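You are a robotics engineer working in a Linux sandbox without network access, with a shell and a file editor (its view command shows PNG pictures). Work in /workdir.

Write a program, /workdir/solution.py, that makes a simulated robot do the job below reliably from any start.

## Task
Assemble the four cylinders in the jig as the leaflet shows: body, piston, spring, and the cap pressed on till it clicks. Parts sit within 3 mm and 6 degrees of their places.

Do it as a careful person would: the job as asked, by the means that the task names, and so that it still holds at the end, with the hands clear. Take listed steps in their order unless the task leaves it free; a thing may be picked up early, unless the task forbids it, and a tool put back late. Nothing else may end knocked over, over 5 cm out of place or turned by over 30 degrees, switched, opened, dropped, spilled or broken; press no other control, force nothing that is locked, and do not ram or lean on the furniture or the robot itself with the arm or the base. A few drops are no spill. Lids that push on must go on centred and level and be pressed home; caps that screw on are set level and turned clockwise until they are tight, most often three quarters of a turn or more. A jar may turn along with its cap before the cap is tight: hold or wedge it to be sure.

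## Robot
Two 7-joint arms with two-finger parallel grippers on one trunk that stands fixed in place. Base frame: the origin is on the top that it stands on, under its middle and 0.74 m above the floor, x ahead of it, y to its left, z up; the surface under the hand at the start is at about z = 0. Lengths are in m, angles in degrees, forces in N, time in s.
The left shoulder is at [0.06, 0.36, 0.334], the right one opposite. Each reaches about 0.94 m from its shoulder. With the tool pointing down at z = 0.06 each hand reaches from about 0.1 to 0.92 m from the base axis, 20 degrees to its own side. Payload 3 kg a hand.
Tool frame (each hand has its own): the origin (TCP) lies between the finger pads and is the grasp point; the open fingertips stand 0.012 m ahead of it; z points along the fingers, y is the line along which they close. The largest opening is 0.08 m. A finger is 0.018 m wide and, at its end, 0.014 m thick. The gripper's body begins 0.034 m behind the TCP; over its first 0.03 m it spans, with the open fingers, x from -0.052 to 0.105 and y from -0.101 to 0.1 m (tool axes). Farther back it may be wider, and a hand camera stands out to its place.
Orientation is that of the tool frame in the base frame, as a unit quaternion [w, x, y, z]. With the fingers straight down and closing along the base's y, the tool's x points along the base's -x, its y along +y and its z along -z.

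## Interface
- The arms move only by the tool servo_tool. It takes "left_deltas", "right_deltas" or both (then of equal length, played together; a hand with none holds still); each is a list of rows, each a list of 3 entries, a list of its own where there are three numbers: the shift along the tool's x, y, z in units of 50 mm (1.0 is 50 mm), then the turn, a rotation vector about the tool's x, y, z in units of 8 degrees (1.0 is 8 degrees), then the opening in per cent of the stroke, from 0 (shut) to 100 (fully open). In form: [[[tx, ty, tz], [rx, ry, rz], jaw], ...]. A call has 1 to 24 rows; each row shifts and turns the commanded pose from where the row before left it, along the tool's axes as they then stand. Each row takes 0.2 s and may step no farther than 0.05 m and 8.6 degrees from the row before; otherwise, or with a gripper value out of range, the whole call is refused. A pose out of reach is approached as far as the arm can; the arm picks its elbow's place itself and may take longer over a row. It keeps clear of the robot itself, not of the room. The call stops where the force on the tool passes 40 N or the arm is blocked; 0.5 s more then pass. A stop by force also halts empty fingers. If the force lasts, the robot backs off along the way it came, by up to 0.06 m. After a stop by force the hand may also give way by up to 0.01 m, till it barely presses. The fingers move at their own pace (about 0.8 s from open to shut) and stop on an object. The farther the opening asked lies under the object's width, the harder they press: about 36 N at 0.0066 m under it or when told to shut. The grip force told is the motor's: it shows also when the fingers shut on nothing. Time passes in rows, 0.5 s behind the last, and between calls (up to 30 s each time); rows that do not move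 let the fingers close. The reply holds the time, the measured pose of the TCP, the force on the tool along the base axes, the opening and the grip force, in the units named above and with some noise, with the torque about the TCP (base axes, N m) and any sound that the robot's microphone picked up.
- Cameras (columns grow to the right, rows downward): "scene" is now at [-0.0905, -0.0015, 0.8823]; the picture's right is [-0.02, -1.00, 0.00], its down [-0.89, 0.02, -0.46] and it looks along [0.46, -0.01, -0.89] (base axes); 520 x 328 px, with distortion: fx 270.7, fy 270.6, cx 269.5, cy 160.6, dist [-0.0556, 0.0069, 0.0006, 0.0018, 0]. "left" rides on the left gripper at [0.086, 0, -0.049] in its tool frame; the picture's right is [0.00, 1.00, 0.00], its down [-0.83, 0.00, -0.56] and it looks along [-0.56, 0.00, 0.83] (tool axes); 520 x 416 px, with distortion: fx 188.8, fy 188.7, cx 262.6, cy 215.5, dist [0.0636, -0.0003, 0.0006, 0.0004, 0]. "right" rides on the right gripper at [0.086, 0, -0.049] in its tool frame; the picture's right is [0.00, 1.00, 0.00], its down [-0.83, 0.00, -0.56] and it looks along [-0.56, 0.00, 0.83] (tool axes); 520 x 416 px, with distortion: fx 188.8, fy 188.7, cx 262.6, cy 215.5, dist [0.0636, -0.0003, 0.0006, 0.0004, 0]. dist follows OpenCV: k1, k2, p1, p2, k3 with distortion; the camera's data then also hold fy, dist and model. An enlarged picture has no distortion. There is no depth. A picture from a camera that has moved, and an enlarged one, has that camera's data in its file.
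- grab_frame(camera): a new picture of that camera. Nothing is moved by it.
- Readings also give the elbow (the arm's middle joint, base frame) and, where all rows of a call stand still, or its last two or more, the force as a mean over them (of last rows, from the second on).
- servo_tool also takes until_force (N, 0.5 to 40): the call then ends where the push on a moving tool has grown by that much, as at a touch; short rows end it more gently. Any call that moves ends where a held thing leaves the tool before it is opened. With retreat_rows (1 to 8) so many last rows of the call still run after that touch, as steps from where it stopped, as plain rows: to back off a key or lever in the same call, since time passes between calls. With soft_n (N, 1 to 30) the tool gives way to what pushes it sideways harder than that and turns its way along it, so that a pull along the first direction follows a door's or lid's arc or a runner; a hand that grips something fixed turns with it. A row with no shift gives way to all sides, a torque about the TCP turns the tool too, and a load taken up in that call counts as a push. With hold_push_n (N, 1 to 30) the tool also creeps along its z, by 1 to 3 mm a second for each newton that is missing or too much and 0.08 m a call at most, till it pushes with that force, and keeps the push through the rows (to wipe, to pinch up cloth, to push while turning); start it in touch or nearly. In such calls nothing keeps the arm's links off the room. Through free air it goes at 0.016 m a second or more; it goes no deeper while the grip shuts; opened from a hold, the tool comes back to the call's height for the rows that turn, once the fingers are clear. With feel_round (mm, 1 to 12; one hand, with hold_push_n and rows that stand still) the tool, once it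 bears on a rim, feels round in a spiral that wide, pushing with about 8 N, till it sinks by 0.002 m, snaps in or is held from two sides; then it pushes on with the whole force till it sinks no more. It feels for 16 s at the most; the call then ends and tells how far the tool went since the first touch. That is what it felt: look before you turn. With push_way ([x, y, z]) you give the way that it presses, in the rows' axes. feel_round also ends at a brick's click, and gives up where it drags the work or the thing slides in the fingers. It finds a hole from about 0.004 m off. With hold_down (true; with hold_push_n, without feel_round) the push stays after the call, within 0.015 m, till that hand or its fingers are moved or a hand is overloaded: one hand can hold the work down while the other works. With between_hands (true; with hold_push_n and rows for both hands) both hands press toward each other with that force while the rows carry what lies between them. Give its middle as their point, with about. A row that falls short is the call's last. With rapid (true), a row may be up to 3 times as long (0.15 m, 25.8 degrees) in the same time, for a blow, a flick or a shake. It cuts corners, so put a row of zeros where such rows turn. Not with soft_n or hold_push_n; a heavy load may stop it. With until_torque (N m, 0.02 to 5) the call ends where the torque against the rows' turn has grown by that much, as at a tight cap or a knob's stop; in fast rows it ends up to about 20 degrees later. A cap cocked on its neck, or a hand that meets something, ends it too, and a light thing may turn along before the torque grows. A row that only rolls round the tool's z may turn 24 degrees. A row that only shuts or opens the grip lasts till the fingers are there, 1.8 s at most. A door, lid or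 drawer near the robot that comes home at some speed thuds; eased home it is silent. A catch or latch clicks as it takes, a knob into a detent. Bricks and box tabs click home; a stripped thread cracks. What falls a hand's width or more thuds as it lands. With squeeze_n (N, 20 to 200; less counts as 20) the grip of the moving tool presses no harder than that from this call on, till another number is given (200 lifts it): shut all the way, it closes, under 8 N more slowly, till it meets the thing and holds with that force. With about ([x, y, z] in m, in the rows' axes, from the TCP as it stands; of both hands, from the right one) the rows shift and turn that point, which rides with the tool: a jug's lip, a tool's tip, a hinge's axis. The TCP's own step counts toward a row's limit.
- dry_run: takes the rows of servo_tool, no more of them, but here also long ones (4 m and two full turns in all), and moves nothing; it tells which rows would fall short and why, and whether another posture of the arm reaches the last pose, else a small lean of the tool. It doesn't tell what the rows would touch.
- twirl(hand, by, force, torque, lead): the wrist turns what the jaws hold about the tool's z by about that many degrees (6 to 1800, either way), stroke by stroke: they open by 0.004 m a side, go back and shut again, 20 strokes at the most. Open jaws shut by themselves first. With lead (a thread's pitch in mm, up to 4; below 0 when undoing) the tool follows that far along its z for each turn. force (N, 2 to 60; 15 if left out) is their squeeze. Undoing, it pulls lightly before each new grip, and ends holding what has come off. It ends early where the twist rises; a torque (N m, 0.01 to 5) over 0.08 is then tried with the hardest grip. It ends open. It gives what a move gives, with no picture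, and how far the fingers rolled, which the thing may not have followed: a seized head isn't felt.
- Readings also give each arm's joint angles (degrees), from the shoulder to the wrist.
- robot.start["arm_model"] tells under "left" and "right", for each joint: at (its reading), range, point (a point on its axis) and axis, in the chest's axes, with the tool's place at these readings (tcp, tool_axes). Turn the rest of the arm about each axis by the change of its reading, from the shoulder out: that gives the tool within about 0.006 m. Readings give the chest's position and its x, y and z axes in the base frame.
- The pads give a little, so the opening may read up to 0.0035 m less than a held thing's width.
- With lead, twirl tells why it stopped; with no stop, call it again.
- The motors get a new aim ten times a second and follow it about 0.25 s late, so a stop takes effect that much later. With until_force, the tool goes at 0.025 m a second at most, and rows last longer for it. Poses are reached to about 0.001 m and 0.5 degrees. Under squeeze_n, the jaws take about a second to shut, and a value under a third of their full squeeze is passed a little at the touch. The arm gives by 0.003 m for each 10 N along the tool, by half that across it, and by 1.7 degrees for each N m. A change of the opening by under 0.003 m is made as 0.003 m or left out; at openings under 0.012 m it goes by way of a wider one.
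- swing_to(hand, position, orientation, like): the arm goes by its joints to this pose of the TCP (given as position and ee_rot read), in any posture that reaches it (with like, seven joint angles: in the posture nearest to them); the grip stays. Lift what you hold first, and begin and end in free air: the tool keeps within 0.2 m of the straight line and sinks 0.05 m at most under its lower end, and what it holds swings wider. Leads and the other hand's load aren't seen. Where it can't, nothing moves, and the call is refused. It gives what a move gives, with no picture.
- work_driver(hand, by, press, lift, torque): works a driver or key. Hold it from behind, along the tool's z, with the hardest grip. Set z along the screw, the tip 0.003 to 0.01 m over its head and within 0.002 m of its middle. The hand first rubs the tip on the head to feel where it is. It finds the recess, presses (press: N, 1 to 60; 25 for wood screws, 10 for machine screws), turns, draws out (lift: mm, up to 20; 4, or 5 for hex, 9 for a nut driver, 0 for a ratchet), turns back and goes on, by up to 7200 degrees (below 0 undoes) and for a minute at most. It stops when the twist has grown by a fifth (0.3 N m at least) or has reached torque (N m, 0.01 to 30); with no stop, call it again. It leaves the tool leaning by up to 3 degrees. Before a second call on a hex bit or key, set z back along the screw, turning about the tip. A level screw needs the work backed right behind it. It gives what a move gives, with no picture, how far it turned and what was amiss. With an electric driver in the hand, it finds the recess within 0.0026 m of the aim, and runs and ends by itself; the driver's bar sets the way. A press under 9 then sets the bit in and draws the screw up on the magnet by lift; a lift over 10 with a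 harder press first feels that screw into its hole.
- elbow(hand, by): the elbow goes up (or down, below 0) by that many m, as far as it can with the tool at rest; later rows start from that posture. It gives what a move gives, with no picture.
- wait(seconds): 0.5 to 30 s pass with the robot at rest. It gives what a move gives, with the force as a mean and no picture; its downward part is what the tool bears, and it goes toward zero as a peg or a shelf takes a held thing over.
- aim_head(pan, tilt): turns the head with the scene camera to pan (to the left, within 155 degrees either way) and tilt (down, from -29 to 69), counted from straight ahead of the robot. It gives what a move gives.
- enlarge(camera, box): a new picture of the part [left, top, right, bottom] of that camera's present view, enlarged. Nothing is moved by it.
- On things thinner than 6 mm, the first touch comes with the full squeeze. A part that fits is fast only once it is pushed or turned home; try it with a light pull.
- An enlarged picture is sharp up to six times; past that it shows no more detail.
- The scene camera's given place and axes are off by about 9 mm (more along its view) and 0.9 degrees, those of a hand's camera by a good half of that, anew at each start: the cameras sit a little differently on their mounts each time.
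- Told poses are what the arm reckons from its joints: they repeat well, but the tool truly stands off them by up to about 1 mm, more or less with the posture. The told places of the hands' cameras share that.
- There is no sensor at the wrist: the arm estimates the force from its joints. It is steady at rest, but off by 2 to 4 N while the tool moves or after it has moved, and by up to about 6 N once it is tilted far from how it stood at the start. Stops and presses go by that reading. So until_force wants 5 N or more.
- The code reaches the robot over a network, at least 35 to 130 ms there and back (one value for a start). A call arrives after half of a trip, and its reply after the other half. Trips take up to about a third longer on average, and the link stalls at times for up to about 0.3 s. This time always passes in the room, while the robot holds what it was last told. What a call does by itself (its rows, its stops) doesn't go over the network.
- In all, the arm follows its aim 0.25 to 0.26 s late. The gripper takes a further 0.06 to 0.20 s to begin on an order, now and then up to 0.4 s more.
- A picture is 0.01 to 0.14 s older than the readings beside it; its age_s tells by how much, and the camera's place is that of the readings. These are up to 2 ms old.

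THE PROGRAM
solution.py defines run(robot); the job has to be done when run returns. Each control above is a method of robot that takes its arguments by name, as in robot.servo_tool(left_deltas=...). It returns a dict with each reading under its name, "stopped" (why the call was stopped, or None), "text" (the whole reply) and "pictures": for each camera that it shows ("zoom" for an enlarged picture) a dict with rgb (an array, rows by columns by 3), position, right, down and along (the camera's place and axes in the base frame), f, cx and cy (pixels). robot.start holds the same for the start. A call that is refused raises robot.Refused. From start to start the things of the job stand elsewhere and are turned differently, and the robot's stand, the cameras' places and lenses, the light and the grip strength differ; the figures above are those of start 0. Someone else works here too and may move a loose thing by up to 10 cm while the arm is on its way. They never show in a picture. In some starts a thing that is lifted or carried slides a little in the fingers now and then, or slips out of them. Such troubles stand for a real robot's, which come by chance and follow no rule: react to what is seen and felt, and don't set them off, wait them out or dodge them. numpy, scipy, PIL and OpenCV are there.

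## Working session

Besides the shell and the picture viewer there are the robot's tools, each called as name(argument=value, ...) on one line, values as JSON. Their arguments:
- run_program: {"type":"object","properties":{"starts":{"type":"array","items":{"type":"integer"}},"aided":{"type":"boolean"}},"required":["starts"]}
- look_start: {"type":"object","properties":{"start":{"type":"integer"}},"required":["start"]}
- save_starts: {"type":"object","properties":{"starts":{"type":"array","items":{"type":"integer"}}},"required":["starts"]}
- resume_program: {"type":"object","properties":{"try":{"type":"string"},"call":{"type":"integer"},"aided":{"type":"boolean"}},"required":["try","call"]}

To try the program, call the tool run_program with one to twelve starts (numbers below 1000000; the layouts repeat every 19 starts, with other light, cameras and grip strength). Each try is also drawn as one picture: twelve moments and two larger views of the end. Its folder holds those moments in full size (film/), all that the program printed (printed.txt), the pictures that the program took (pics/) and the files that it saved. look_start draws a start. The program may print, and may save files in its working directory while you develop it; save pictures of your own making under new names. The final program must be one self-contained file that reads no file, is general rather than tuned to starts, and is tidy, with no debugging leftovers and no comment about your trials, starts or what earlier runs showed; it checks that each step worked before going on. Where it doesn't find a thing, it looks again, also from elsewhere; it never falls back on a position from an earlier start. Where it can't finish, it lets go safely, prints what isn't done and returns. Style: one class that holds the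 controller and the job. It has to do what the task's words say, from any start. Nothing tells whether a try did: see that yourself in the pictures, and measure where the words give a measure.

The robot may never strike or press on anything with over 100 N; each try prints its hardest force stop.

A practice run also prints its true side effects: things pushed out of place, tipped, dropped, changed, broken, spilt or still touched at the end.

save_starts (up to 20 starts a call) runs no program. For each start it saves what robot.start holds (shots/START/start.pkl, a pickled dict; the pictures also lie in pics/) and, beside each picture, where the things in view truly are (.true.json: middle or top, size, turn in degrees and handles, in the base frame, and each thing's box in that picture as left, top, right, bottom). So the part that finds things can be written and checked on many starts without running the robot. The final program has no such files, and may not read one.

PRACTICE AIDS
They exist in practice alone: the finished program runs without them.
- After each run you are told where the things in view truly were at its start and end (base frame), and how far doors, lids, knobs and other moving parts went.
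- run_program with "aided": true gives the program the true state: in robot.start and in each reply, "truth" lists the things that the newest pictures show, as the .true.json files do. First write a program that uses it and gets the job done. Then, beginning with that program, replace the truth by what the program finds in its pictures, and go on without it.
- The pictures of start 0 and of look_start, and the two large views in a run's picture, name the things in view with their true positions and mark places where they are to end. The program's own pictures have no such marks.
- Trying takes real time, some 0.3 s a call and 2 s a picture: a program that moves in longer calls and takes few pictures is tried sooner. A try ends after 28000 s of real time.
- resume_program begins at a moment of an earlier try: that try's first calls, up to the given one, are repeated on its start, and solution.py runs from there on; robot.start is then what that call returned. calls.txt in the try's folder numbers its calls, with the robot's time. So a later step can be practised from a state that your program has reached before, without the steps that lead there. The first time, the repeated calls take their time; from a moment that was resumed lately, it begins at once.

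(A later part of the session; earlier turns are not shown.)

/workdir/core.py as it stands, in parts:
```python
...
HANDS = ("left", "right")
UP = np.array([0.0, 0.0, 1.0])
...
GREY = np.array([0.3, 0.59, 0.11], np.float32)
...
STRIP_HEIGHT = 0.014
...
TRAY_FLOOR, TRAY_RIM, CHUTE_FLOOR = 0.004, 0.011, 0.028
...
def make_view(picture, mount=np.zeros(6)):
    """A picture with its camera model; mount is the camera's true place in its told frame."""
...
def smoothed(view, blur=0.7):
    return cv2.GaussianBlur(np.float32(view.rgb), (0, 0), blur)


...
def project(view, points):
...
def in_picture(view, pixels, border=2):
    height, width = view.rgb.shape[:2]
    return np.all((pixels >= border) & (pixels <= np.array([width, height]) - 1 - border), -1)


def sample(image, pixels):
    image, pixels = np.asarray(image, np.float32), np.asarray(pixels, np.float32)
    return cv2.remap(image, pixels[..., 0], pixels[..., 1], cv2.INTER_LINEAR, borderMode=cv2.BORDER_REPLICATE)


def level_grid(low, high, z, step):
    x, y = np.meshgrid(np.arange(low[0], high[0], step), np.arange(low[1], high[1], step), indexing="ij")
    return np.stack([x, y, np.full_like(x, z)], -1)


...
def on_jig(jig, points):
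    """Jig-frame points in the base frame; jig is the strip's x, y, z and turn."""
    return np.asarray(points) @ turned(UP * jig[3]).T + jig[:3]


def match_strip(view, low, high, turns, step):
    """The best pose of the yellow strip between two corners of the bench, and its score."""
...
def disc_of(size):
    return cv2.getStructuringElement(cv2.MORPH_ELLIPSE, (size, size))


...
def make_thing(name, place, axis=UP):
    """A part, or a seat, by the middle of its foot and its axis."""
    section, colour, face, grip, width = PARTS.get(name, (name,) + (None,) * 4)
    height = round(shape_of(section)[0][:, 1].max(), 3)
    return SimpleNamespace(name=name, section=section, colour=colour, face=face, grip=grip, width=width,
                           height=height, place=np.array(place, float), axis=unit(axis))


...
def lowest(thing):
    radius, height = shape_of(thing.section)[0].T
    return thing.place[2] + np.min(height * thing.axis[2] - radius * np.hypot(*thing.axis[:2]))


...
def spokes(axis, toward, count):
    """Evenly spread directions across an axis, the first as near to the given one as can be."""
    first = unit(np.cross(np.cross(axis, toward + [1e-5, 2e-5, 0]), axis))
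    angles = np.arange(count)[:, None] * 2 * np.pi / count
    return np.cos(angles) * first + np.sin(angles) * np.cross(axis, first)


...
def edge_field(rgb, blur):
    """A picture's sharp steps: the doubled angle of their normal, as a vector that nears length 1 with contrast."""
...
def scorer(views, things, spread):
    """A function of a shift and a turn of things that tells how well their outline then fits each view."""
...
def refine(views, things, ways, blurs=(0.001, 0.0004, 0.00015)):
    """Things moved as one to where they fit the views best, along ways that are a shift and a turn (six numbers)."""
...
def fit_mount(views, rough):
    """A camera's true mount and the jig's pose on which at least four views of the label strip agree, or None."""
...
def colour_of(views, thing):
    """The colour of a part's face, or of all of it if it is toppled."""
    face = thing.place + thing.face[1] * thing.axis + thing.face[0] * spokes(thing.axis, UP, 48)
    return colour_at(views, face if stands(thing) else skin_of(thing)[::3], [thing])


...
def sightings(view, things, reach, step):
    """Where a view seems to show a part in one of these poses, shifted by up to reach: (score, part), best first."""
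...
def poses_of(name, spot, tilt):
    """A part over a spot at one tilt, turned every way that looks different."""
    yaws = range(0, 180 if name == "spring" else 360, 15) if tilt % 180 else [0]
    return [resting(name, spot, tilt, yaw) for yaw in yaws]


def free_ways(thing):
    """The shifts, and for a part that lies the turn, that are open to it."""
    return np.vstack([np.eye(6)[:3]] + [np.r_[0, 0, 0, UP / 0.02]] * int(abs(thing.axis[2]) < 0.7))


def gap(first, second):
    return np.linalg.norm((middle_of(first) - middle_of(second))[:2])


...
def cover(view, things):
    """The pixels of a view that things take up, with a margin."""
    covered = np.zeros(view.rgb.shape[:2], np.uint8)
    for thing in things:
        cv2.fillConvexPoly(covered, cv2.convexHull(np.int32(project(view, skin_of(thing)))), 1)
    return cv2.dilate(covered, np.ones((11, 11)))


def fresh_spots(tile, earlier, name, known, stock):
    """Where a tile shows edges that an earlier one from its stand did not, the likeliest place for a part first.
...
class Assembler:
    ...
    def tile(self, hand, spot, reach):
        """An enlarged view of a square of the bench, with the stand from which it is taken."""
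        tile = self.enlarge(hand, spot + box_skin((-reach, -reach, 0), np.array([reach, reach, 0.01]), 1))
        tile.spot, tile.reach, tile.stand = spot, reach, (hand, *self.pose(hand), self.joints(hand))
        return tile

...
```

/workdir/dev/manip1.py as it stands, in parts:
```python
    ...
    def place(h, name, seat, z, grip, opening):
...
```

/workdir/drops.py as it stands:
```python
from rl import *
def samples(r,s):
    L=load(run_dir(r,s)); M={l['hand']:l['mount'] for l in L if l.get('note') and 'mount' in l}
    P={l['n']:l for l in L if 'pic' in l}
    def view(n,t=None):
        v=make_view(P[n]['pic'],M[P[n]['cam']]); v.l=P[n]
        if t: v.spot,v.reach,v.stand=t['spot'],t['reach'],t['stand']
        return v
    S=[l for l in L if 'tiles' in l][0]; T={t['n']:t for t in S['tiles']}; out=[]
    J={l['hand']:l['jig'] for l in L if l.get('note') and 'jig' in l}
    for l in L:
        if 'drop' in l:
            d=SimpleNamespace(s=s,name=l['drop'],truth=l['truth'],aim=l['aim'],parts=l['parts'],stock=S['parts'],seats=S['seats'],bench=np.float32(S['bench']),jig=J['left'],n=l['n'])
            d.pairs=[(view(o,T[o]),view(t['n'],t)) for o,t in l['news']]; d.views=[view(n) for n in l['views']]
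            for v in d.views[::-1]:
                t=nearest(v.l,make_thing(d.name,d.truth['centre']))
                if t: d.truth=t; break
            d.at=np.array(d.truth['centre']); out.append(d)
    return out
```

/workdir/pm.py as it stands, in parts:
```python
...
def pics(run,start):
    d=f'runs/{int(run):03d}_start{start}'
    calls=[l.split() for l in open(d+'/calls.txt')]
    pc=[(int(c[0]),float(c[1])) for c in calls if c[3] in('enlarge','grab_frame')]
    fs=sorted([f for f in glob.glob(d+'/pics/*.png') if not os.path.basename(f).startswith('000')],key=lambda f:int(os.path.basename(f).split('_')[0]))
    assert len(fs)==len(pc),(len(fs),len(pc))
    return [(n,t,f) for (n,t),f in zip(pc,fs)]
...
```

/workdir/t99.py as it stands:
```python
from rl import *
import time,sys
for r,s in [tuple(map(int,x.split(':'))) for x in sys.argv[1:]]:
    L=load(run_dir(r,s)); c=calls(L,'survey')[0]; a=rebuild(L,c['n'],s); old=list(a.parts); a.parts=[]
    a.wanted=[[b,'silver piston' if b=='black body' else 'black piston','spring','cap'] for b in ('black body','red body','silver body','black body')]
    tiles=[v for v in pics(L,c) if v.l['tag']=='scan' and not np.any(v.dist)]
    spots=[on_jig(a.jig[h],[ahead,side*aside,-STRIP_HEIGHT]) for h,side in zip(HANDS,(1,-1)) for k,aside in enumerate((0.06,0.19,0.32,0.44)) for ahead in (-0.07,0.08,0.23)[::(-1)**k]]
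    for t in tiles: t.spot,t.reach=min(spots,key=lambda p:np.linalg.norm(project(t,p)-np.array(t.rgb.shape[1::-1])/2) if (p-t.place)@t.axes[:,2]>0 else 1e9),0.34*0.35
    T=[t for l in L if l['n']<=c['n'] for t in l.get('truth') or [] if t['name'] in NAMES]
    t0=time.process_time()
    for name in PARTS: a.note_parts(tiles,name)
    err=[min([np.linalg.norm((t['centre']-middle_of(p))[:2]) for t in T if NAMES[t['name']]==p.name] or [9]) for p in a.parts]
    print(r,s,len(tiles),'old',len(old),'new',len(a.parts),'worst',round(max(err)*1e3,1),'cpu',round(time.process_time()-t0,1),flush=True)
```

View /workdir/o.png

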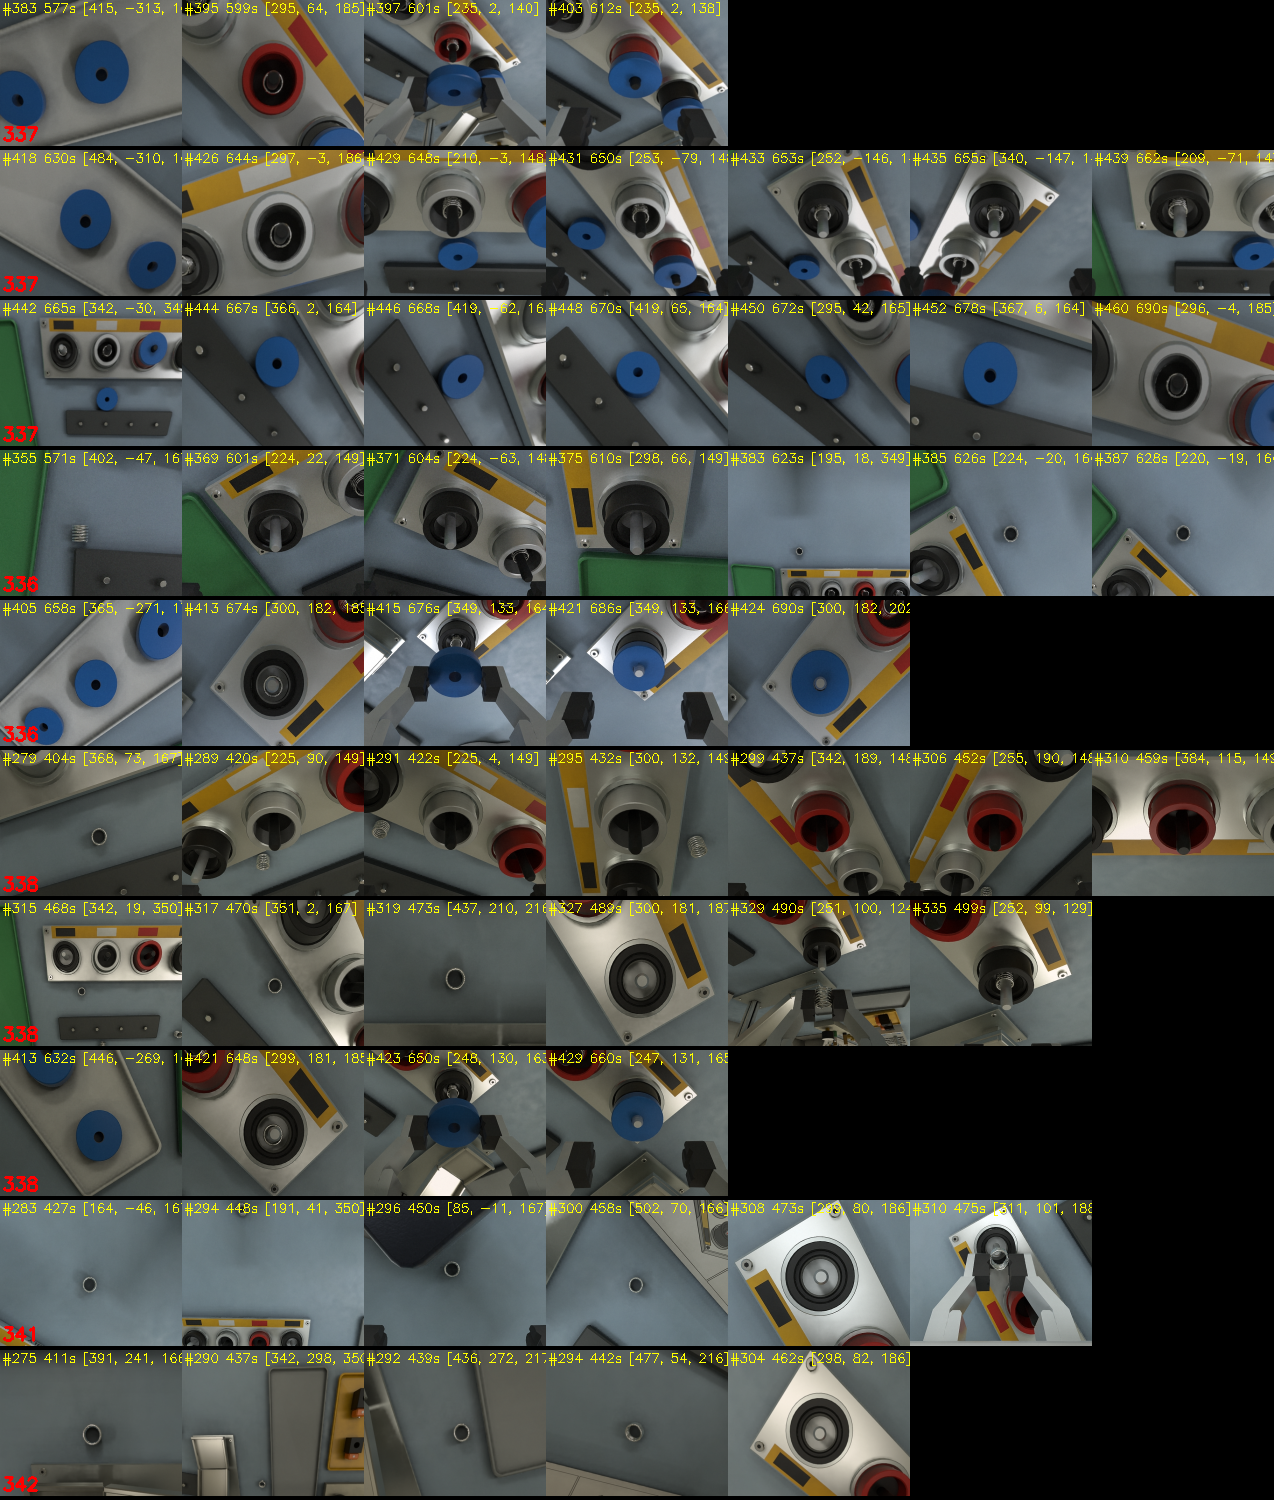

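```bash
cd /workdir; python3 pm.py 55 343 84 128 6; cp o.png o1.png; python3 pm.py 55 343 220 262 6; cp o.png o2.png; python3 pm.py 55 343 340 372 6; python3 - <<'E'
import cv2,numpy as np
a=cv2.imread('o1.png');b=cv2.imread('o2.png');c=cv2.imread('o.png')
cv2.imwrite('o.png',np.vstack([a,b,c]))
E
cat src/16_find.py | sed -n 1,140p
```

```text
def colour_at(views, points, things=()):
    """The name of the colour that the views show at these points."""
    colours = [np.zeros((1, 3))]
    for view in views:
        pixels = project(view, points)
        shown = in_picture(view, pixels) & ~is_hidden(things, points, view.place)
        colours.append(sample(smoothed(view), pixels[None])[0][shown] / np.median(view.rgb @ GREY))
    red, green, blue = colour = np.median(np.vstack(colours), 0)
    if red > 1.5 * max(green, blue):
        return "red"
    if blue > 1.45 * red:
        return "blue"
    return "black" if colour @ GREY < 0.78 else "silver"


def colour_of(views, thing):
    """The colour of a part's face, or of all of it if it is toppled."""
    face = thing.place + thing.face[1] * thing.axis + thing.face[0] * spokes(thing.axis, UP, 48)
    return colour_at(views, face if stands(thing) else skin_of(thing)[::3], [thing])


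def ring_map(grey, step):
    """How much each cell is the middle of a bright, glittering ring of wire: a standing spring from above.

    On a bright floor the glitter alone has to tell, which it does only in a fine raster.
    """
    def blurred(image, by):
        return cv2.GaussianBlur(image, (0, 0), by / step)

    glitter = np.log(blurred(abs(blurred(grey, 0.00025) - blurred(grey, 0.0007)), 0.0004) + 0.01) / 2
    cues, scores = blurred(np.dstack([grey, glitter]), 0.0005), 0
    for way in spokes(UP, heading(0), 16)[:, :2]:
        inside, wire, outside = (np.roll(cues, np.rint(way * radius / step).astype(int), (0, 1))
                                 for radius in (0.0032, 0.0062, 0.0092))
        scores = scores + np.tanh(np.maximum(np.minimum(wire - inside, 2 * (wire - outside)) / 0.3, -0.3))
    return np.maximum(scores.mean(2) / 16, (scores[..., 1] / 16 - 0.25) * (step < 0.0004))


def coil_map(grey, step, axis):
    """How much each cell is the middle of a short run of coils: a spring that lies along this axis."""
    grey = grey - cv2.GaussianBlur(grey, (0, 0), 0.00125 / step)
    phase = np.tensordot(axis[:2], np.indices(grey.shape), 1) * step * 2 * np.pi / COIL_PITCH
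    wave = np.hypot(*(cv2.GaussianBlur(np.float32(grey * part), (0, 0), 0.0015 / step)
                      for part in (np.cos(phase), np.sin(phase))))
    wave /= wave + 0.02
    around = level_grid((-0.016, -0.016), (0.016 + step / 2,) * 2, 0, step)
    along, across = abs(around @ axis), abs(around @ np.cross(UP, axis))
    inside = np.uint8((along < 0.0045) & (across < 0.003))
    beside = np.float32((along < 0.005) & (abs(across - 0.013) < 0.002))
    return cv2.erode(wave, inside) - cv2.filter2D(wave, -1, beside / beside.sum())


def fit_coils(view, spring):
    """How evenly a lying spring is striped, and the spring turned square to its stripes."""
    around = level_grid((-0.007,) * 2, (0.0071,) * 2, 0, 0.00025)
    grey = np.log(sample(view.rgb, project(view, middle_of(spring) + UP * 0.005 + around)).min(2) + 15)
    ripple, weights = grey - ndimage.gaussian_filter(grey, 5), np.maximum(1 - np.sum((around / 0.007) ** 2, 2) ** 2, 0)
    ways = spokes(UP, heading(0), 180)[:90]
    waves = abs(np.tensordot(weights * ripple, np.exp(2j * np.pi * around @ ways.T / COIL_PITCH), 2))
    evenness = waves.max() / np.sqrt(weights.sum() * np.sum(weights * ripple ** 2) / 2 + 1e-9)
    turn = azimuth(ways[np.argmax(waves)]) - COIL_SLANT - azimuth(spring.axis)
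    return float(evenness), moved([spring], 0, UP * np.radians(turn))[0]


def spring_maps(view, springs, reach, step):
    """Like match_map, for springs, whose wire shows no clean outline."""
    shifts = level_grid((-reach - 0.016,) * 2, (reach + 0.016,) * 2, 0, step)
    pixels = project(view, middle_of(springs[0]) + UP * 0.0035 + shifts)
    grey = np.log(sample(view.rgb, pixels).min(2) + 15)
    maps = np.array([ring_map(grey, step) if stands(each) else coil_map(grey, step, each.axis) for each in springs])
    inner = slice(int(0.016 / step), -int(0.016 / step))
    return shifts[inner, inner], (maps * in_picture(view, pixels, 16))[:, inner, inner]


def sightings(view, things, reach, step):
    """Where a view seems to show a part in one of these poses, shifted by up to reach: (score, part), best first."""
    is_spring = things[0].name == "spring"
    shifts, maps = spring_maps(view, things, reach, step / 2) if is_spring else match_map(view, things, reach, step)
    best, seen = maps.max(0), []
    for row, column in np.argwhere((best == ndimage.maximum_filter(best, 25 if is_spring else 15)) & (best > 0.3)):
        near = np.s_[max(row - 8, 0):row + 9, max(column - 8, 0):column + 9]
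        weights = np.maximum(best[near] - 0.8 * best[row, column], 0)
        shift = np.tensordot(weights, shifts[near], 2) / weights.sum()
        score, thing = float(best[row, column]), moved([things[np.argmax(maps[:, row, column])]], shift)[0]
        if is_spring and not stands(thing):
            evenness, thing = fit_coils(view, thing)
            score = np.sqrt(score * evenness)
        seen.append((score, thing))
    return sorted(seen, key=lambda sighting: -sighting[0])


def poses_of(name, spot, tilt):
    """A part over a spot at one tilt, turned every way that looks different."""
    yaws = range(0, 180 if name == "spring" else 360, 15) if tilt % 180 else [0]
    return [resting(name, spot, tilt, yaw) for yaw in yaws]


def free_ways(thing):
    """The shifts, and for a part that lies the turn, that are open to it."""
    return np.vstack([np.eye(6)[:3]] + [np.r_[0, 0, 0, UP / 0.02]] * int(abs(thing.axis[2]) < 0.7))


def gap(first, second):
    return np.linalg.norm((middle_of(first) - middle_of(second))[:2])


def with_things(heights, things):
    heights = heights.copy()
    for points in map(skin_of, things):
        np.maximum.at(heights, map_cells(points), points[:, 2])
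    return with_slopes(heights)


def find_parts(tiles, name, tilt, is_open):
    """The parts of one kind, at one tilt, that overlapping views from above show: (score, part), best first."""
    floors = (0.003, CHUTE_FLOOR) if "body" in name else (0.003,)
    seen = [(score, thing, tile) for tile in tiles for floor in floors
            for score, thing in sightings(tile, poses_of(name, tile.spot + UP * floor, tilt), tile.reach, 0.001)
            if is_open(thing)]
    seen.sort(key=lambda sighting: -sighting[0])
    found = []
    for _ in range(35):
        if not seen:
            break
        score, thing, first = seen[0]
        seen = [other for other in seen if gap(other[1], thing) > 0.004]
        if name != "spring":
            views = [tile for tile in tiles if in_picture(tile, project(tile, thing.place), 20)]
            views = sorted(views, key=lambda tile: np.linalg.norm(tile.place - thing.place))[:4] or [first]
            thing, = refine(views, [thing], free_ways(thing), (0.001, 0.0005))
            scores = np.sort(scorer(views, [thing], 0.0005)())[int(len(views) > 2):]
            score = scores.mean() * (colour_of(views, thing) == thing.colour)
        if score > SEARCH_SCORE and lowest(thing) > -0.004 and all(gap(thing, other) > 0.012 for _, other in found):
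            found.append((score, thing))
            seen = [other for other in seen if gap(other[1], thing) > 0.012]
    return sorted(found, key=lambda sighting: -sighting[0])
```

View /workdir/o.png

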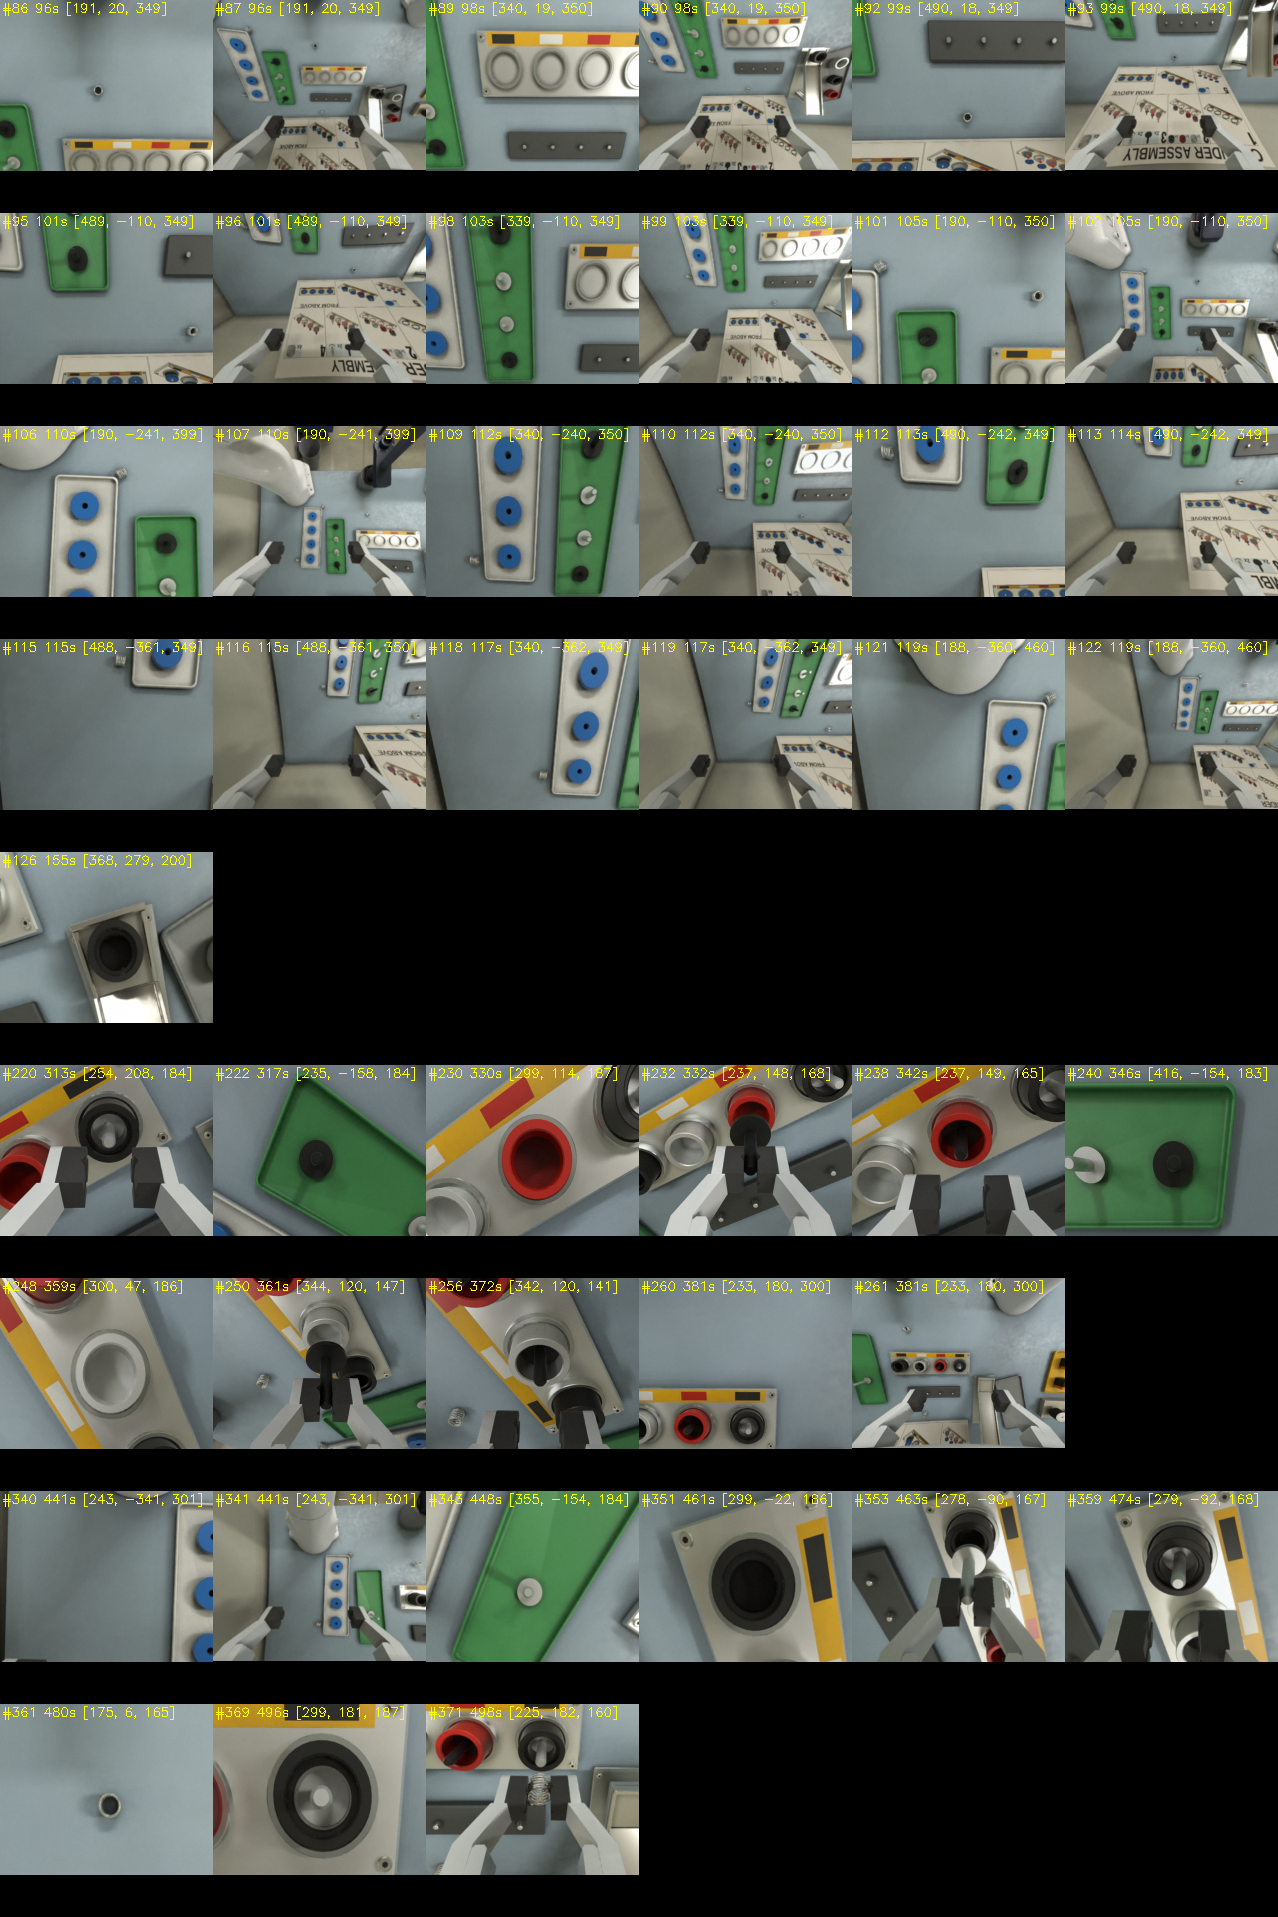

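```bash
cd /workdir; cat > t116.py <<'E'
import sys,json,cv2,numpy as np
from pm import pics
import core as C
from core import *
run,start=sys.argv[1:3]
P=pics(run,start)
def load(f,mount=np.zeros(6)):
    j=json.load(open(f[:-3]+'json')); j['rgb']=cv2.imread(f)[...,::-1].copy(); return make_view(j,mount)
rough=match_strip(load(P[0][2]),(0.1,-0.5),(0.6,0.5),np.radians(np.arange(-30,31,3)),0.003)[1]
tiles=[]; i=1
for hand in HANDS:
    cal=[]
    while 'zoom' not in P[i][2]: cal.append(load(P[i][2])); i+=1
    mount,jig=fit_mount(cal,rough)
    side=1 if hand=='left' else -1
    spots=[on_jig(jig,[ahead,side*aside,-STRIP_HEIGHT]) for k,aside in enumerate((0.06,0.19,0.32,0.44)) for ahead in (-0.07,0.08,0.23)[::(-1)**k]]
    for spot in spots:
        t=load(P[i][2],mount); t.spot,t.reach=spot,0.34*0.35; tiles.append(t); i+=2
for name in sys.argv[3:]:
    seen=[(s,th,t) for t in tiles for s,th in sightings(t,poses_of(name,t.spot+UP*0.003,0),t.reach,0.001)]
    seen.sort(key=lambda s:-s[0])
    for k in range(8):
        if not seen: break
        s,th,first=seen[0]; seen=[o for o in seen if gap(o[1],th)>0.004]
        views=[t for t in tiles if in_picture(t,project(t,th.place),20)]
        views=sorted(views,key=lambda t:np.linalg.norm(t.place-th.place))[:4] or [first]
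        r,=refine(views,[th],free_ways(th),(0.001,0.0005))
        face=r.place+r.face[1]*r.axis+r.face[0]*spokes(r.axis,UP,48)
        print(name,round(s,2),np.round(th.place*1e3),np.round(r.place*1e3,1),np.round(scorer(views,[r],0.0005)(),2),colour_of(views,r),[round(float(np.median(sample(smoothed(v),project(v,face)[None])[0]@GREY)/np.median(v.rgb@GREY)),2) for v in views])
E
python3 t116.py 55 343 "silver piston" "black piston"
```

```text
silver piston 0.64 [515.  34.   3.] [ 5.135e+02  3.280e+01 -5.000e-01] [0.55 0.18 0.16] silver [0.83, 0.96, 0.89]
silver piston 0.62 [176.   5.   3.] [176.    5.9   1.9] [0.51 0.13 0.18] silver [0.86, 0.91, 0.78]
silver piston 0.56 [ 387. -279.    3.] [ 386.2 -280.5    3.1] [0.21 0.16 0.17 0.16] blue [0.68, 0.72, 0.69, 0.76]
silver piston 0.56 [ 183. -272.    3.] [ 182.2 -271.8  -18.7] [0.43 0.25] blue [0.64, 0.75]
silver piston 0.54 [ 318. -279.    3.] [ 318.4 -278.1  -15.7] [0.31 0.24] blue [0.68, 0.71]
silver piston 0.54 [ 251. -273.    3.] [ 250.4 -274.5  -19.2] [0.19 0.25 0.22 0.23] blue [0.74, 0.82, 0.62, 0.73]
silver piston 0.53 [415. 104.   3.] [413.1 104.9 -20.4] [0.21 0.17 0.13 0.16] black [0.49, 0.6, 0.52, 0.57]
silver piston 0.53 [358. 554.   3.] [357.2 550.6  11.8] [0.35 0.13] black [0.32, 0.22]
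black piston 0.61 [ 236. -157.    3.] [ 236.  -156.8    3.6] [0.69 0.51 0.7  0.45] black [0.23, 0.3, 0.39, 0.28]
black piston 0.61 [292. 624.   3.] [292.9 625.1  -5.6] [0.16 0.22] black [0.45, 0.31]
black piston 0.6 [358. 554.   3.] [358.4 552.    8.7] [0.34 0.18] black [0.33, 0.21]
black piston 0.6 [515.  34.   3.] [513.6  32.8  -8.7] [0.47 0.11 0.1 ] silver [0.84, 0.98, 0.88]
black piston 0.58 [293. 554.   3.] [286.3 552.4   8.4] [0.3  0.32 0.18] black [0.35, 0.26, 0.31]
black piston 0.57 [ 387. -279.    3.] [ 386.1 -280.6  -19.1] [0.28 0.28 0.21 0.28] blue [0.68, 0.7, 0.69, 0.74]
black piston 0.55 [ 248. -273.    3.] [ 250.1 -274.4  -20. ] [0.18 0.3  0.22 0.27] blue [0.74, 0.82, 0.62, 0.73]
black piston 0.55 [283. 555.   3.] [286.5 552.4   4.2] [0.26 0.34 0.18] black [0.34, 0.25, 0.25]
```

```bash
cd /workdir; python3 - <<'E'
s=open('t116.py').read()
s=s[:s.index("for name in sys.argv[3:]")]+'''
import time
for name in sys.argv[3:]:
    t0=time.time()
    floors=(0.003,CHUTE_FLOOR) if "body" in name else (0.003,)
    seen=[(s,th,t) for t in tiles for fl in floors for s,th in sightings(t,poses_of(name,t.spot+UP*fl,0),t.reach,0.001)]
    seen.sort(key=lambda s:-s[0]); out=[]; found=[]; t1=time.time(); top=0
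    for k in range(150):
        if not seen: break
        s,th,first=seen[0]; seen=[o for o in seen if gap(o[1],th)>0.004]
        views=[t for t in tiles if in_picture(t,project(t,th.place),20)]
        views=sorted(views,key=lambda t:np.linalg.norm(t.place-th.place))[:4] or [first]
        r,=refine(views,[th],free_ways(th),(0.001,0.0005))
        scores=np.sort(scorer(views,[r],0.0005)())[int(len(views)>2):]
        score=scores.mean()*(colour_of(views,r)==r.colour)
        if score>0.45 and lowest(r)>-0.004 and all(gap(r,o)>0.012 for o in found):
            found.append(r); seen=[o for o in seen if gap(o[1],r)>0.012]; out.append(f"#{k} {s:.2f}>{score:.2f}")
        elif lowest(r)>-0.004 and all(gap(r,o)>0.012 for o in found): top=max(top,score)
    print(start,name,*out,f'| best other {top:.2f} n={k} {t1-t0:.0f}s+{time.time()-t1:.0f}s')
'''
open('t117.py','w').write(s)
E
(for s in 343 341 339 337 335 333; do python3 t117.py 55 $s "silver piston" "black piston"; done > a.txt 2>&1 &  for s in 342 340 338 336 334 332; do python3 t117.py 55 $s "silver piston" "black piston"; done > b.txt 2>&1; wait); cat a.txt b.txt
```

```text
343 silver piston #15 0.50>0.69 #79 0.38>0.67 | best other 0.37 n=149 2s+14s
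343 black piston #0 0.61>0.64 #9 0.54>0.60 | best other 0.31 n=149 1s+15s
341 silver piston #0 0.70>0.83 #1 0.62>0.74 | best other 0.23 n=55 2s+5s
341 black piston #0 0.74>0.71 #6 0.54>0.75 | best other 0.31 n=48 1s+5s
339 silver piston #0 0.82>0.83 #3 0.58>0.77 | best other 0.41 n=149 2s+15s
339 black piston #3 0.59>0.73 #41 0.45>0.70 | best other 0.27 n=149 1s+15s
337 silver piston #0 0.69>0.71 #3 0.58>0.75 | best other 0.32 n=55 2s+5s
337 black piston #0 0.65>0.62 #1 0.63>0.59 | best other 0.33 n=54 1s+5s
335 silver piston #0 0.83>0.85 #5 0.59>0.76 | best other 0.37 n=95 2s+9s
335 black piston #0 0.64>0.69 #8 0.47>0.71 | best other 0.32 n=84 1s+8s
333 silver piston #3 0.59>0.75 #10 0.50>0.83 | best other 0.31 n=62 2s+6s
333 black piston #0 0.61>0.64 #11 0.50>0.62 | best other 0.34 n=61 1s+6s
342 silver piston #0 0.84>0.87 #2 0.58>0.72 | best other 0.31 n=70 2s+6s
342 black piston #1 0.60>0.75 #15 0.43>0.70 | best other 0.32 n=54 1s+5s
340 silver piston #0 0.64>0.79 #1 0.63>0.84 | best other 0.29 n=80 2s+8s
340 black piston #0 0.68>0.65 #1 0.60>0.71 | best other 0.30 n=82 1s+8s
338 silver piston #0 0.68>0.87 #4 0.59>0.78 | best other 0.31 n=123 2s+13s
338 black piston #0 0.71>0.67 #1 0.70>0.69 | best other 0.29 n=103 1s+11s
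336 silver piston #0 0.67>0.72 #1 0.63>0.72 | best other 0.42 n=59 2s+5s
336 black piston #0 0.61>0.68 #1 0.61>0.64 | best other 0.32 n=65 1s+5s
334 silver piston #0 0.66>0.71 #3 0.57>0.83 | best other 0.30 n=111 2s+10s
334 black piston #0 0.68>0.64 #2 0.62>0.72 | best other 0.38 n=110 1s+11s
332 silver piston #8 0.56>0.80 #13 0.54>0.75 | best other 0.25 n=95 2s+9s
332 black piston #0 0.71>0.60 #1 0.66>0.62 | best other 0.27 n=90 1s+9s
```

```bash
cd /workdir; sed -n 140,231p src/16_find.py
```

```text
def cover(view, things):
    """The pixels of a view that things take up, with a margin."""
    covered = np.zeros(view.rgb.shape[:2], np.uint8)
    for thing in things:
        cv2.fillConvexPoly(covered, cv2.convexHull(np.int32(project(view, skin_of(thing)))), 1)
    return cv2.dilate(covered, np.ones((11, 11)))


def fresh_spots(tile, earlier, name, known, stock):
    """Where a tile shows edges that an earlier one from its stand did not, the likeliest place for a part first.

    Known things don't count; where the stock stood then, all edges do.
    """
    pixels = np.moveaxis(np.indices(tile.rgb.shape[:2])[::-1], 0, -1)
    rays = np.dstack([(pixels - tile.centre) / tile.focal, np.ones(pixels.shape[:2])]) @ tile.axes.T
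    before = project(earlier, tile.place + rays * (0.015 - tile.place[2]) / rays[..., 2:])
    now, then = (np.linalg.norm(edge_field(np.float32(rgb), 1.0), axis=2)
                 for rgb in (tile.rgb, sample(earlier.rgb, before)))
    then = np.maximum(1.2 * cv2.dilate(then, np.ones((5, 5))) * (1 - cover(tile, stock)), cover(tile, known))
    fresh = cv2.blur(np.float32((now > then + 0.2) & in_picture(earlier, before)), (3, 3))
    spots = level_grid(tile.spot - tile.reach - 0.03, tile.spot + tile.reach + 0.03, 0.015, 0.002)
    fresh = sample(fresh, project(tile, spots)) * in_picture(tile, project(tile, spots))
    disc = disc_of(13 if name == "spring" else 29)
    area = cv2.GaussianBlur(cv2.filter2D(fresh, -1, 4.0 * disc, borderType=cv2.BORDER_CONSTANT), (0, 0), 2)
    peaks = (area == ndimage.maximum_filter(area, disc.shape)) & (area > FRESH_AREA)
    return spots[peaks][np.argsort(-area[peaks])]


def fit_fallen(views, name, point, floors):
    """A part near a point, upright, cocked, on its side or upside down, as several views show it; or None."""
    def evidence(thing):
        return (scorer(views, [thing], 0.0004)() - 0.35) @ [len(pattern_of(view, [thing])[0]) for view in views]

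    slants = [(0, 0), (180, 0), *itertools.product((22, 158), range(0, 360, 45))]
    slants += itertools.product([100 if "piston" in name else 90], range(0, 360, 15))
    guesses, chosen = [], []
    for floor in floors:
        things = [resting(name, np.append(point[:2], floor), *slant) for slant in slants]
        shifts, maps = zip(*(match_map(view, things, 0.022, 0.0015) for view in views))
        guesses += [(scores.max(), *moved([thing], shifts[0].reshape(-1, 3)[scores.argmax()]))
                    for thing, scores in zip(things, sum(maps))]
    for _, thing in sorted(guesses, key=lambda guess: -guess[0]):
        if len(chosen) < 7 and all(thing.axis @ other.axis < 0.85 or gap(thing, other) > 0.008 for other in chosen):
            chosen.append(thing)
    ways = [np.vstack([np.eye(6)[:3], spokes(thing.axis, UP, 4)[:2] @ np.eye(6)[3:] / 0.02]) for thing in chosen]
    best = max((refine(views, [thing], free, (0.001, 0.0004))[0] for thing, free in zip(chosen, ways)), key=evidence)
    plain = np.sort(scorer(views, [best], 0.0004)())[int(len(views) > 2):].mean() > SEARCH_SCORE
    return best if plain and colour_of(views, best) == best.colour else None


def springs_seen(view, spring, reach):
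    """The springs that a close view shows near this one, standing or lying: (score, spring), best first."""
    floor = np.append(middle_of(spring)[:2], lowest(spring))
    seen = [found for tilt in (0, 90) for found in sightings(view, poses_of("spring", floor, tilt), reach, 0.0005)]
    return sorted(seen, key=lambda sighting: -sighting[0])


def fit_rigid(view, things, reach):
    """Things that stand on each other where a close view shows them, or None."""
    first, turns = things[0], np.radians(np.arange(-30, 31, 6))
    guesses = [first] if stands(first) else [moved([first], 0, UP * turn)[0] for turn in turns]
    for _, seen in sightings(view, guesses, reach, 0.0005)[:1]:
        things = refine([view], [seen] + moved(things, seen.place - first.place)[1:], np.delete(free_ways(first), 2, 0))
        if scorer([view], things, 0.0004)()[0] > 0.4:
            return things
    return None


def fit_held(view, thing, tcp, across):
    """A held part where a view shows it, or None. It slides down easily; any other shift has to show plainly."""
    def score(things):
        return scorer([view], things, 0.0004)()[0]

    ahead, pitch = np.cross(across, UP), across / 0.02
    ways = np.array([[*across, 0, 0, 0], [*UP, 0, 0, 0], [*ahead, 0, 0, 0],
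                     [*np.cross(pitch, middle_of(thing) - tcp), *pitch]])
    if thing.name == "spring":
        best = refine([view], [thing], ways[:1])
    else:
        best = max((refine([view], moved([thing], -UP * slide), ways[:2]) for slide in (0, 0.003, 0.006)), key=score)
        free = max((refine([view], moved([thing], 0.004 * way), ways) for way in (0, -UP, ahead, -ahead)), key=score)
        best = free if score(free) > score(best) + 0.08 else best
    return best[0] if score(best) > 0.35 else None


def presence(view, thing, below):
    """How well a view shows a part where it belongs, in or on those below it; of a spring the top coil counts."""
    view.screens = below
    shown = make_thing("coil", thing.place + UP * 0.0133) if thing.name == "spring" else thing
    shown, = refine([view], [shown], np.eye(6)[:2], (0.001, 0.0004))
    return scorer([view], [shown], 0.0004)()[0] * (thing.name != "cap" or colour_of([view], shown) == thing.colour)
```

```bash
cd /workdir; python3 - <<'E'
s=open('t116.py').read()
s=s[:s.index("for name in sys.argv[3:]")]+'''
stock=[make_thing(n,p) for n,p in [("silver piston",[.372,-.211,.004]),("black piston",[.255,-.239,.004]),("black piston",[.43,-.197,.004]),("silver piston",[.313,-.225,.004])]]
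known=[stock[1],stock[3]]
for n,t,f in P:
    if n in (222,235):
        v=load(f,mount); e=min(tiles,key=lambda t:np.linalg.norm(t.place-v.place)); v.spot,v.reach=e.spot,e.reach
        for st in (stock[1:3],stock): print(n,np.round(fresh_spots(v,e,"black piston",known,st)*1e3).tolist())
'''
open('t118.py','w').write(s)
E
python3 t118.py 54 321
```

```text
222 [[433.0, -198.0, 15.0]]
222 [[433.0, -198.0, 15.0]]
235 [[297.0, -120.0, 15.0], [429.0, -198.0, 15.0]]
235 [[297.0, -120.0, 15.0], [429.0, -198.0, 15.0]]
```

```bash
cd /workdir; python3 - <<'E'
s=open('t118.py').read()
s=s[:s.index("for n,t,f in P:\n    if n in (222")]+'''
def dbg(tile, earlier, name, known, stock):
    pixels = np.moveaxis(np.indices(tile.rgb.shape[:2])[::-1], 0, -1)
    rays = np.dstack([(pixels - tile.centre) / tile.focal, np.ones(pixels.shape[:2])]) @ tile.axes.T
    before = project(earlier, tile.place + rays * (0.015 - tile.place[2]) / rays[..., 2:])
    now, then = (np.linalg.norm(edge_field(np.float32(rgb), 1.0), axis=2) for rgb in (tile.rgb, sample(earlier.rgb, before)))
    then = np.maximum(1.2 * cv2.dilate(then, np.ones((5, 5))) * (1 - cover(tile, stock)), cover(tile, known))
    fresh = cv2.blur(np.float32((now > then + 0.2) & in_picture(earlier, before)), (3, 3)); img=fresh.copy()
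    spots = level_grid(tile.spot - tile.reach - 0.03, tile.spot + tile.reach + 0.03, 0.015, 0.002)
    fresh = sample(fresh, project(tile, spots)) * in_picture(tile, project(tile, spots))
    disc = disc_of(29)
    area = cv2.GaussianBlur(cv2.filter2D(fresh, -1, 4.0 * disc, borderType=cv2.BORDER_CONSTANT), (0, 0), 2)
    peaks = (area == ndimage.maximum_filter(area, 9)) & (area > 40)
    print([(np.round(s[:2]*1e3).tolist(),int(a)) for s,a in zip(spots[peaks],area[peaks])])
    return np.uint8(np.dstack([img*255]*3))
for n,t,f in P:
    if n in (235,):
        v=load(f,mount); e=min(tiles,key=lambda t:np.linalg.norm(t.place-v.place)); v.spot,v.reach=e.spot,e.reach
        cv2.imwrite('o.png',np.vstack([np.hstack([np.uint8(v.rgb[...,::-1]),cv2.resize(np.uint8(e.rgb[...,::-1]),v.rgb.shape[1::-1])]),np.hstack([dbg(v,e,"black piston",known,st) for st in (stock[1:3],stock)])]))
'''
open('t119.py','w').write(s)
E
python3 t119.py 54 321; grep -n "def disc_of" -A4 src/*.py
```

```text
[([297.0, -120.0], 547), ([429.0, -198.0], 454)]
[([297.0, -120.0], 547), ([395.0, -206.0], 370), ([429.0, -198.0], 454)]
src/12_map.py:3:def disc_of(size):
src/12_map.py-4-    return cv2.getStructuringElement(cv2.MORPH_ELLIPSE, (size, size))
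src/12_map.py-5-
src/12_map.py-6-
src/12_map.py-7-def hue(rgb):
```

View /workdir/o.png

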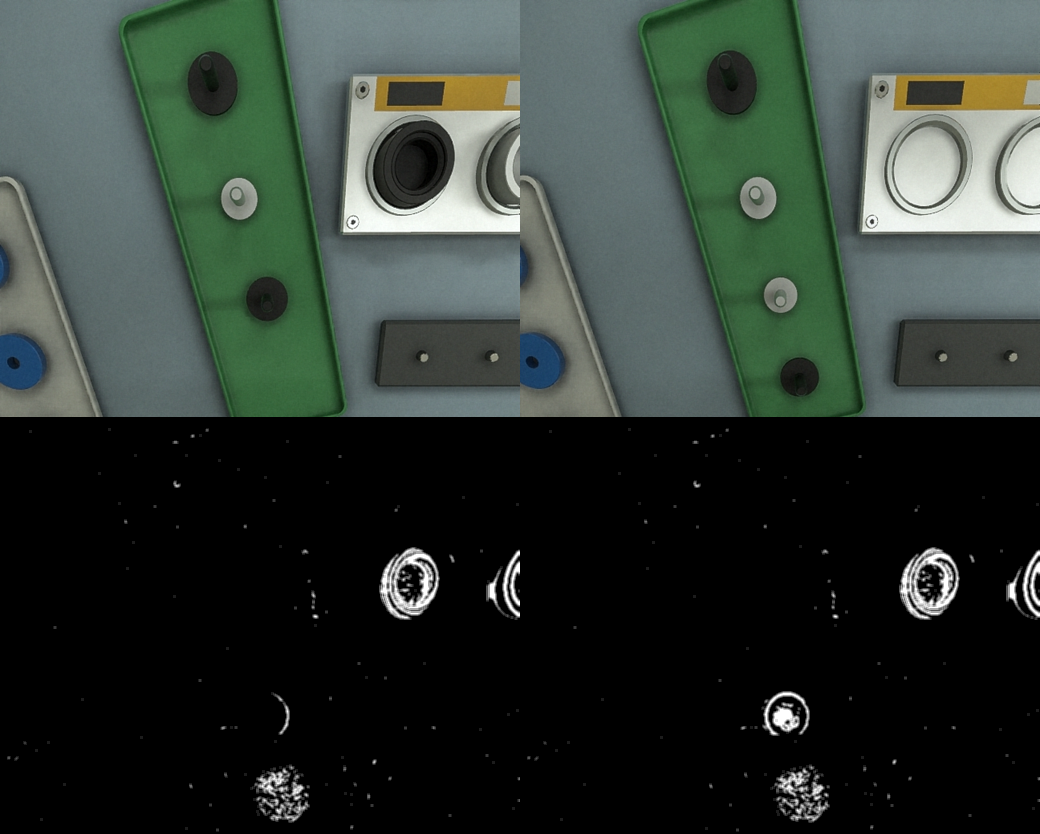

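```bash
cd /workdir; python3 - <<'E'
s=open('t119.py').read()
s=s.replace("then = np.maximum(1.2 * cv2.dilate(then, np.ones((5, 5))) * (1 - cover(tile, stock)), cover(tile, known))",
"then = 1.2 * cv2.dilate(then, np.ones((5, 5))); print(np.percentile(then,[25,50,75]),now.max()); then = np.maximum(np.where(cover(tile, stock), np.median(then), then), cover(tile, known))")
open('t119.py','w').write(s)
E
python3 t119.py 54 321; grep -ln "fresh_spots" t*.py; grep -n "def edge_field" -A14 src/*.py
```

```text
[0.25958398 0.35091901 0.65031397] 0.9711487
[([297.0, -120.0], 547), ([385.0, -206.0], 42)]
[0.25958398 0.35091901 0.65031397] 0.9711487
[([297.0, -120.0], 547), ([375.0, -214.0], 221)]
t118.py
t84.py
t85.py
src/14_shapes.py:96:def edge_field(rgb, blur):
src/14_shapes.py-97-    """A picture's sharp steps: the doubled angle of their normal, as a vector that nears length 1 with contrast."""
src/14_shapes.py-98-    levels = np.log(rgb + 15) @ EDGE_COLOURS.astype(np.float32)
src/14_shapes.py-99-    down, right = slopes(levels, blur)
src/14_shapes.py-100-    steep, broad = (np.sqrt(np.sum(np.square(pair), (0, 3))) for pair in ((down, right), slopes(levels, 3 * blur + 1)))
src/14_shapes.py-101-    contrast = np.maximum(steep - broad, 0)[..., None] * (3.5 * blur + 1)
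src/14_shapes.py-102-    doubled = np.stack([np.sum(right ** 2 - down ** 2, 2), np.sum(2 * right * down, 2)], -1)
src/14_shapes.py-103-    return unit(doubled) * contrast / (contrast + 0.08)
src/14_shapes.py-104-
src/14_shapes.py-105-
src/14_shapes.py-106-def field_of(view, thing, spread):
src/14_shapes.py-107-    """A view's edges, widened by so many m at a thing's distance."""
src/14_shapes.py-108-    scale = view.focal[0] / max((middle_of(thing) - view.place) @ view.axes[:, 2], 0.03)
src/14_shapes.py-109-    blur, spread = round(max(0.0001 * scale, 0.6), 1), round(max(spread * scale, 0.3), 1)
src/14_shapes.py-110-    if blur not in view.fields:
```

```bash
cd /workdir; cat t85.py; cat rl.py | head -60
```

```text
from drops import *
D=samples(30,113)
for k in (1,2,3,10):
    d=D[k]; old,new=d.pairs[0]; t0=time.time()
    P=fresh_spots(new,old,d.name,d.parts,[t for t in d.stock if t.name==d.name]); th=fit_fallen(d.views,d.name,d.aim,np.arange(0.002,0.02,0.007))
    print(d.name,d.at,d.truth['tilt'],P[:2].tolist(),short(th),round(time.time()-t0,1))
    for other in ('silver body','black body','cap','silver piston','black piston'):
        if other!=d.name: print('   ',other,fit_fallen(d.views,other,d.aim,np.arange(0.002,0.02,0.007)) is not None,end='')
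    print()
from t12 import *
import core,glob,os
exec(open('/workdir/dev/trace.py').read().split('def run')[0])
def run_dir(r,s): return f'/workdir/runs/{r:03d}_start{s}'
def calls(L,name): return [l for l in L if l.get('call')==name]
def pics(L,c,tag=None):
    M={l['hand']:l['mount'] for l in L if l.get('note') and 'mount' in l}; out=[]
    for l in L:
        if 'pic' in l and c['n0']<l['n']<=c['n'] and (tag is None or l['tag']==tag):
            v=make_view(l['pic'],M.get(l['cam'],np.zeros(6))); v.l=l; out.append(v)
    return out
def tool(l,h):
    w,x,y,z=l['state'][h+'_ee_rot']; return np.array(l['state'][h+'_position']),Rotation.from_quat([x,y,z,w]).as_matrix()
def draw(v,things,s=1):
    im=bgr(v,s); p,_=outline(things,v.place)
    for u in project(v,p): cv2.circle(im,tuple(np.int32(np.rint(((u+0.5)*s-0.5)*16))),8,(0,0,255),-1,cv2.LINE_AA,4)
    return im
def nearest(l,th):
    c=[t for t in l['truth'] or [] if NAMES.get(t['name'])==th.name]
    return min(c,key=lambda t:np.linalg.norm(t['centre']-middle_of(th))) if c else None
class Fake:
    class Refused(Exception): pass
    def __init__(s,k): s.start=pickle.load(open(f'/workdir/shots/{k%19}/start.pkl','rb'))
def rebuild(L,n,s=0):
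    "an Assembler as it was after robot call n"
    a=Assembler(Fake(s))
    for l in L:
        if l['n']>n: break
        if l.get('reply'): a.state=l['state']
        if 'mount' in l: a.mount[l['hand']]=l['mount']; a.jig[l['hand']]=l['jig']
        if 'bench' in l: a.bench=np.float32(l['bench'])
        if 'call' in l: a.parts,a.stacks,a.seats=l['parts'],l['stacks'],l['seats']
    a.update_map(); return a
```

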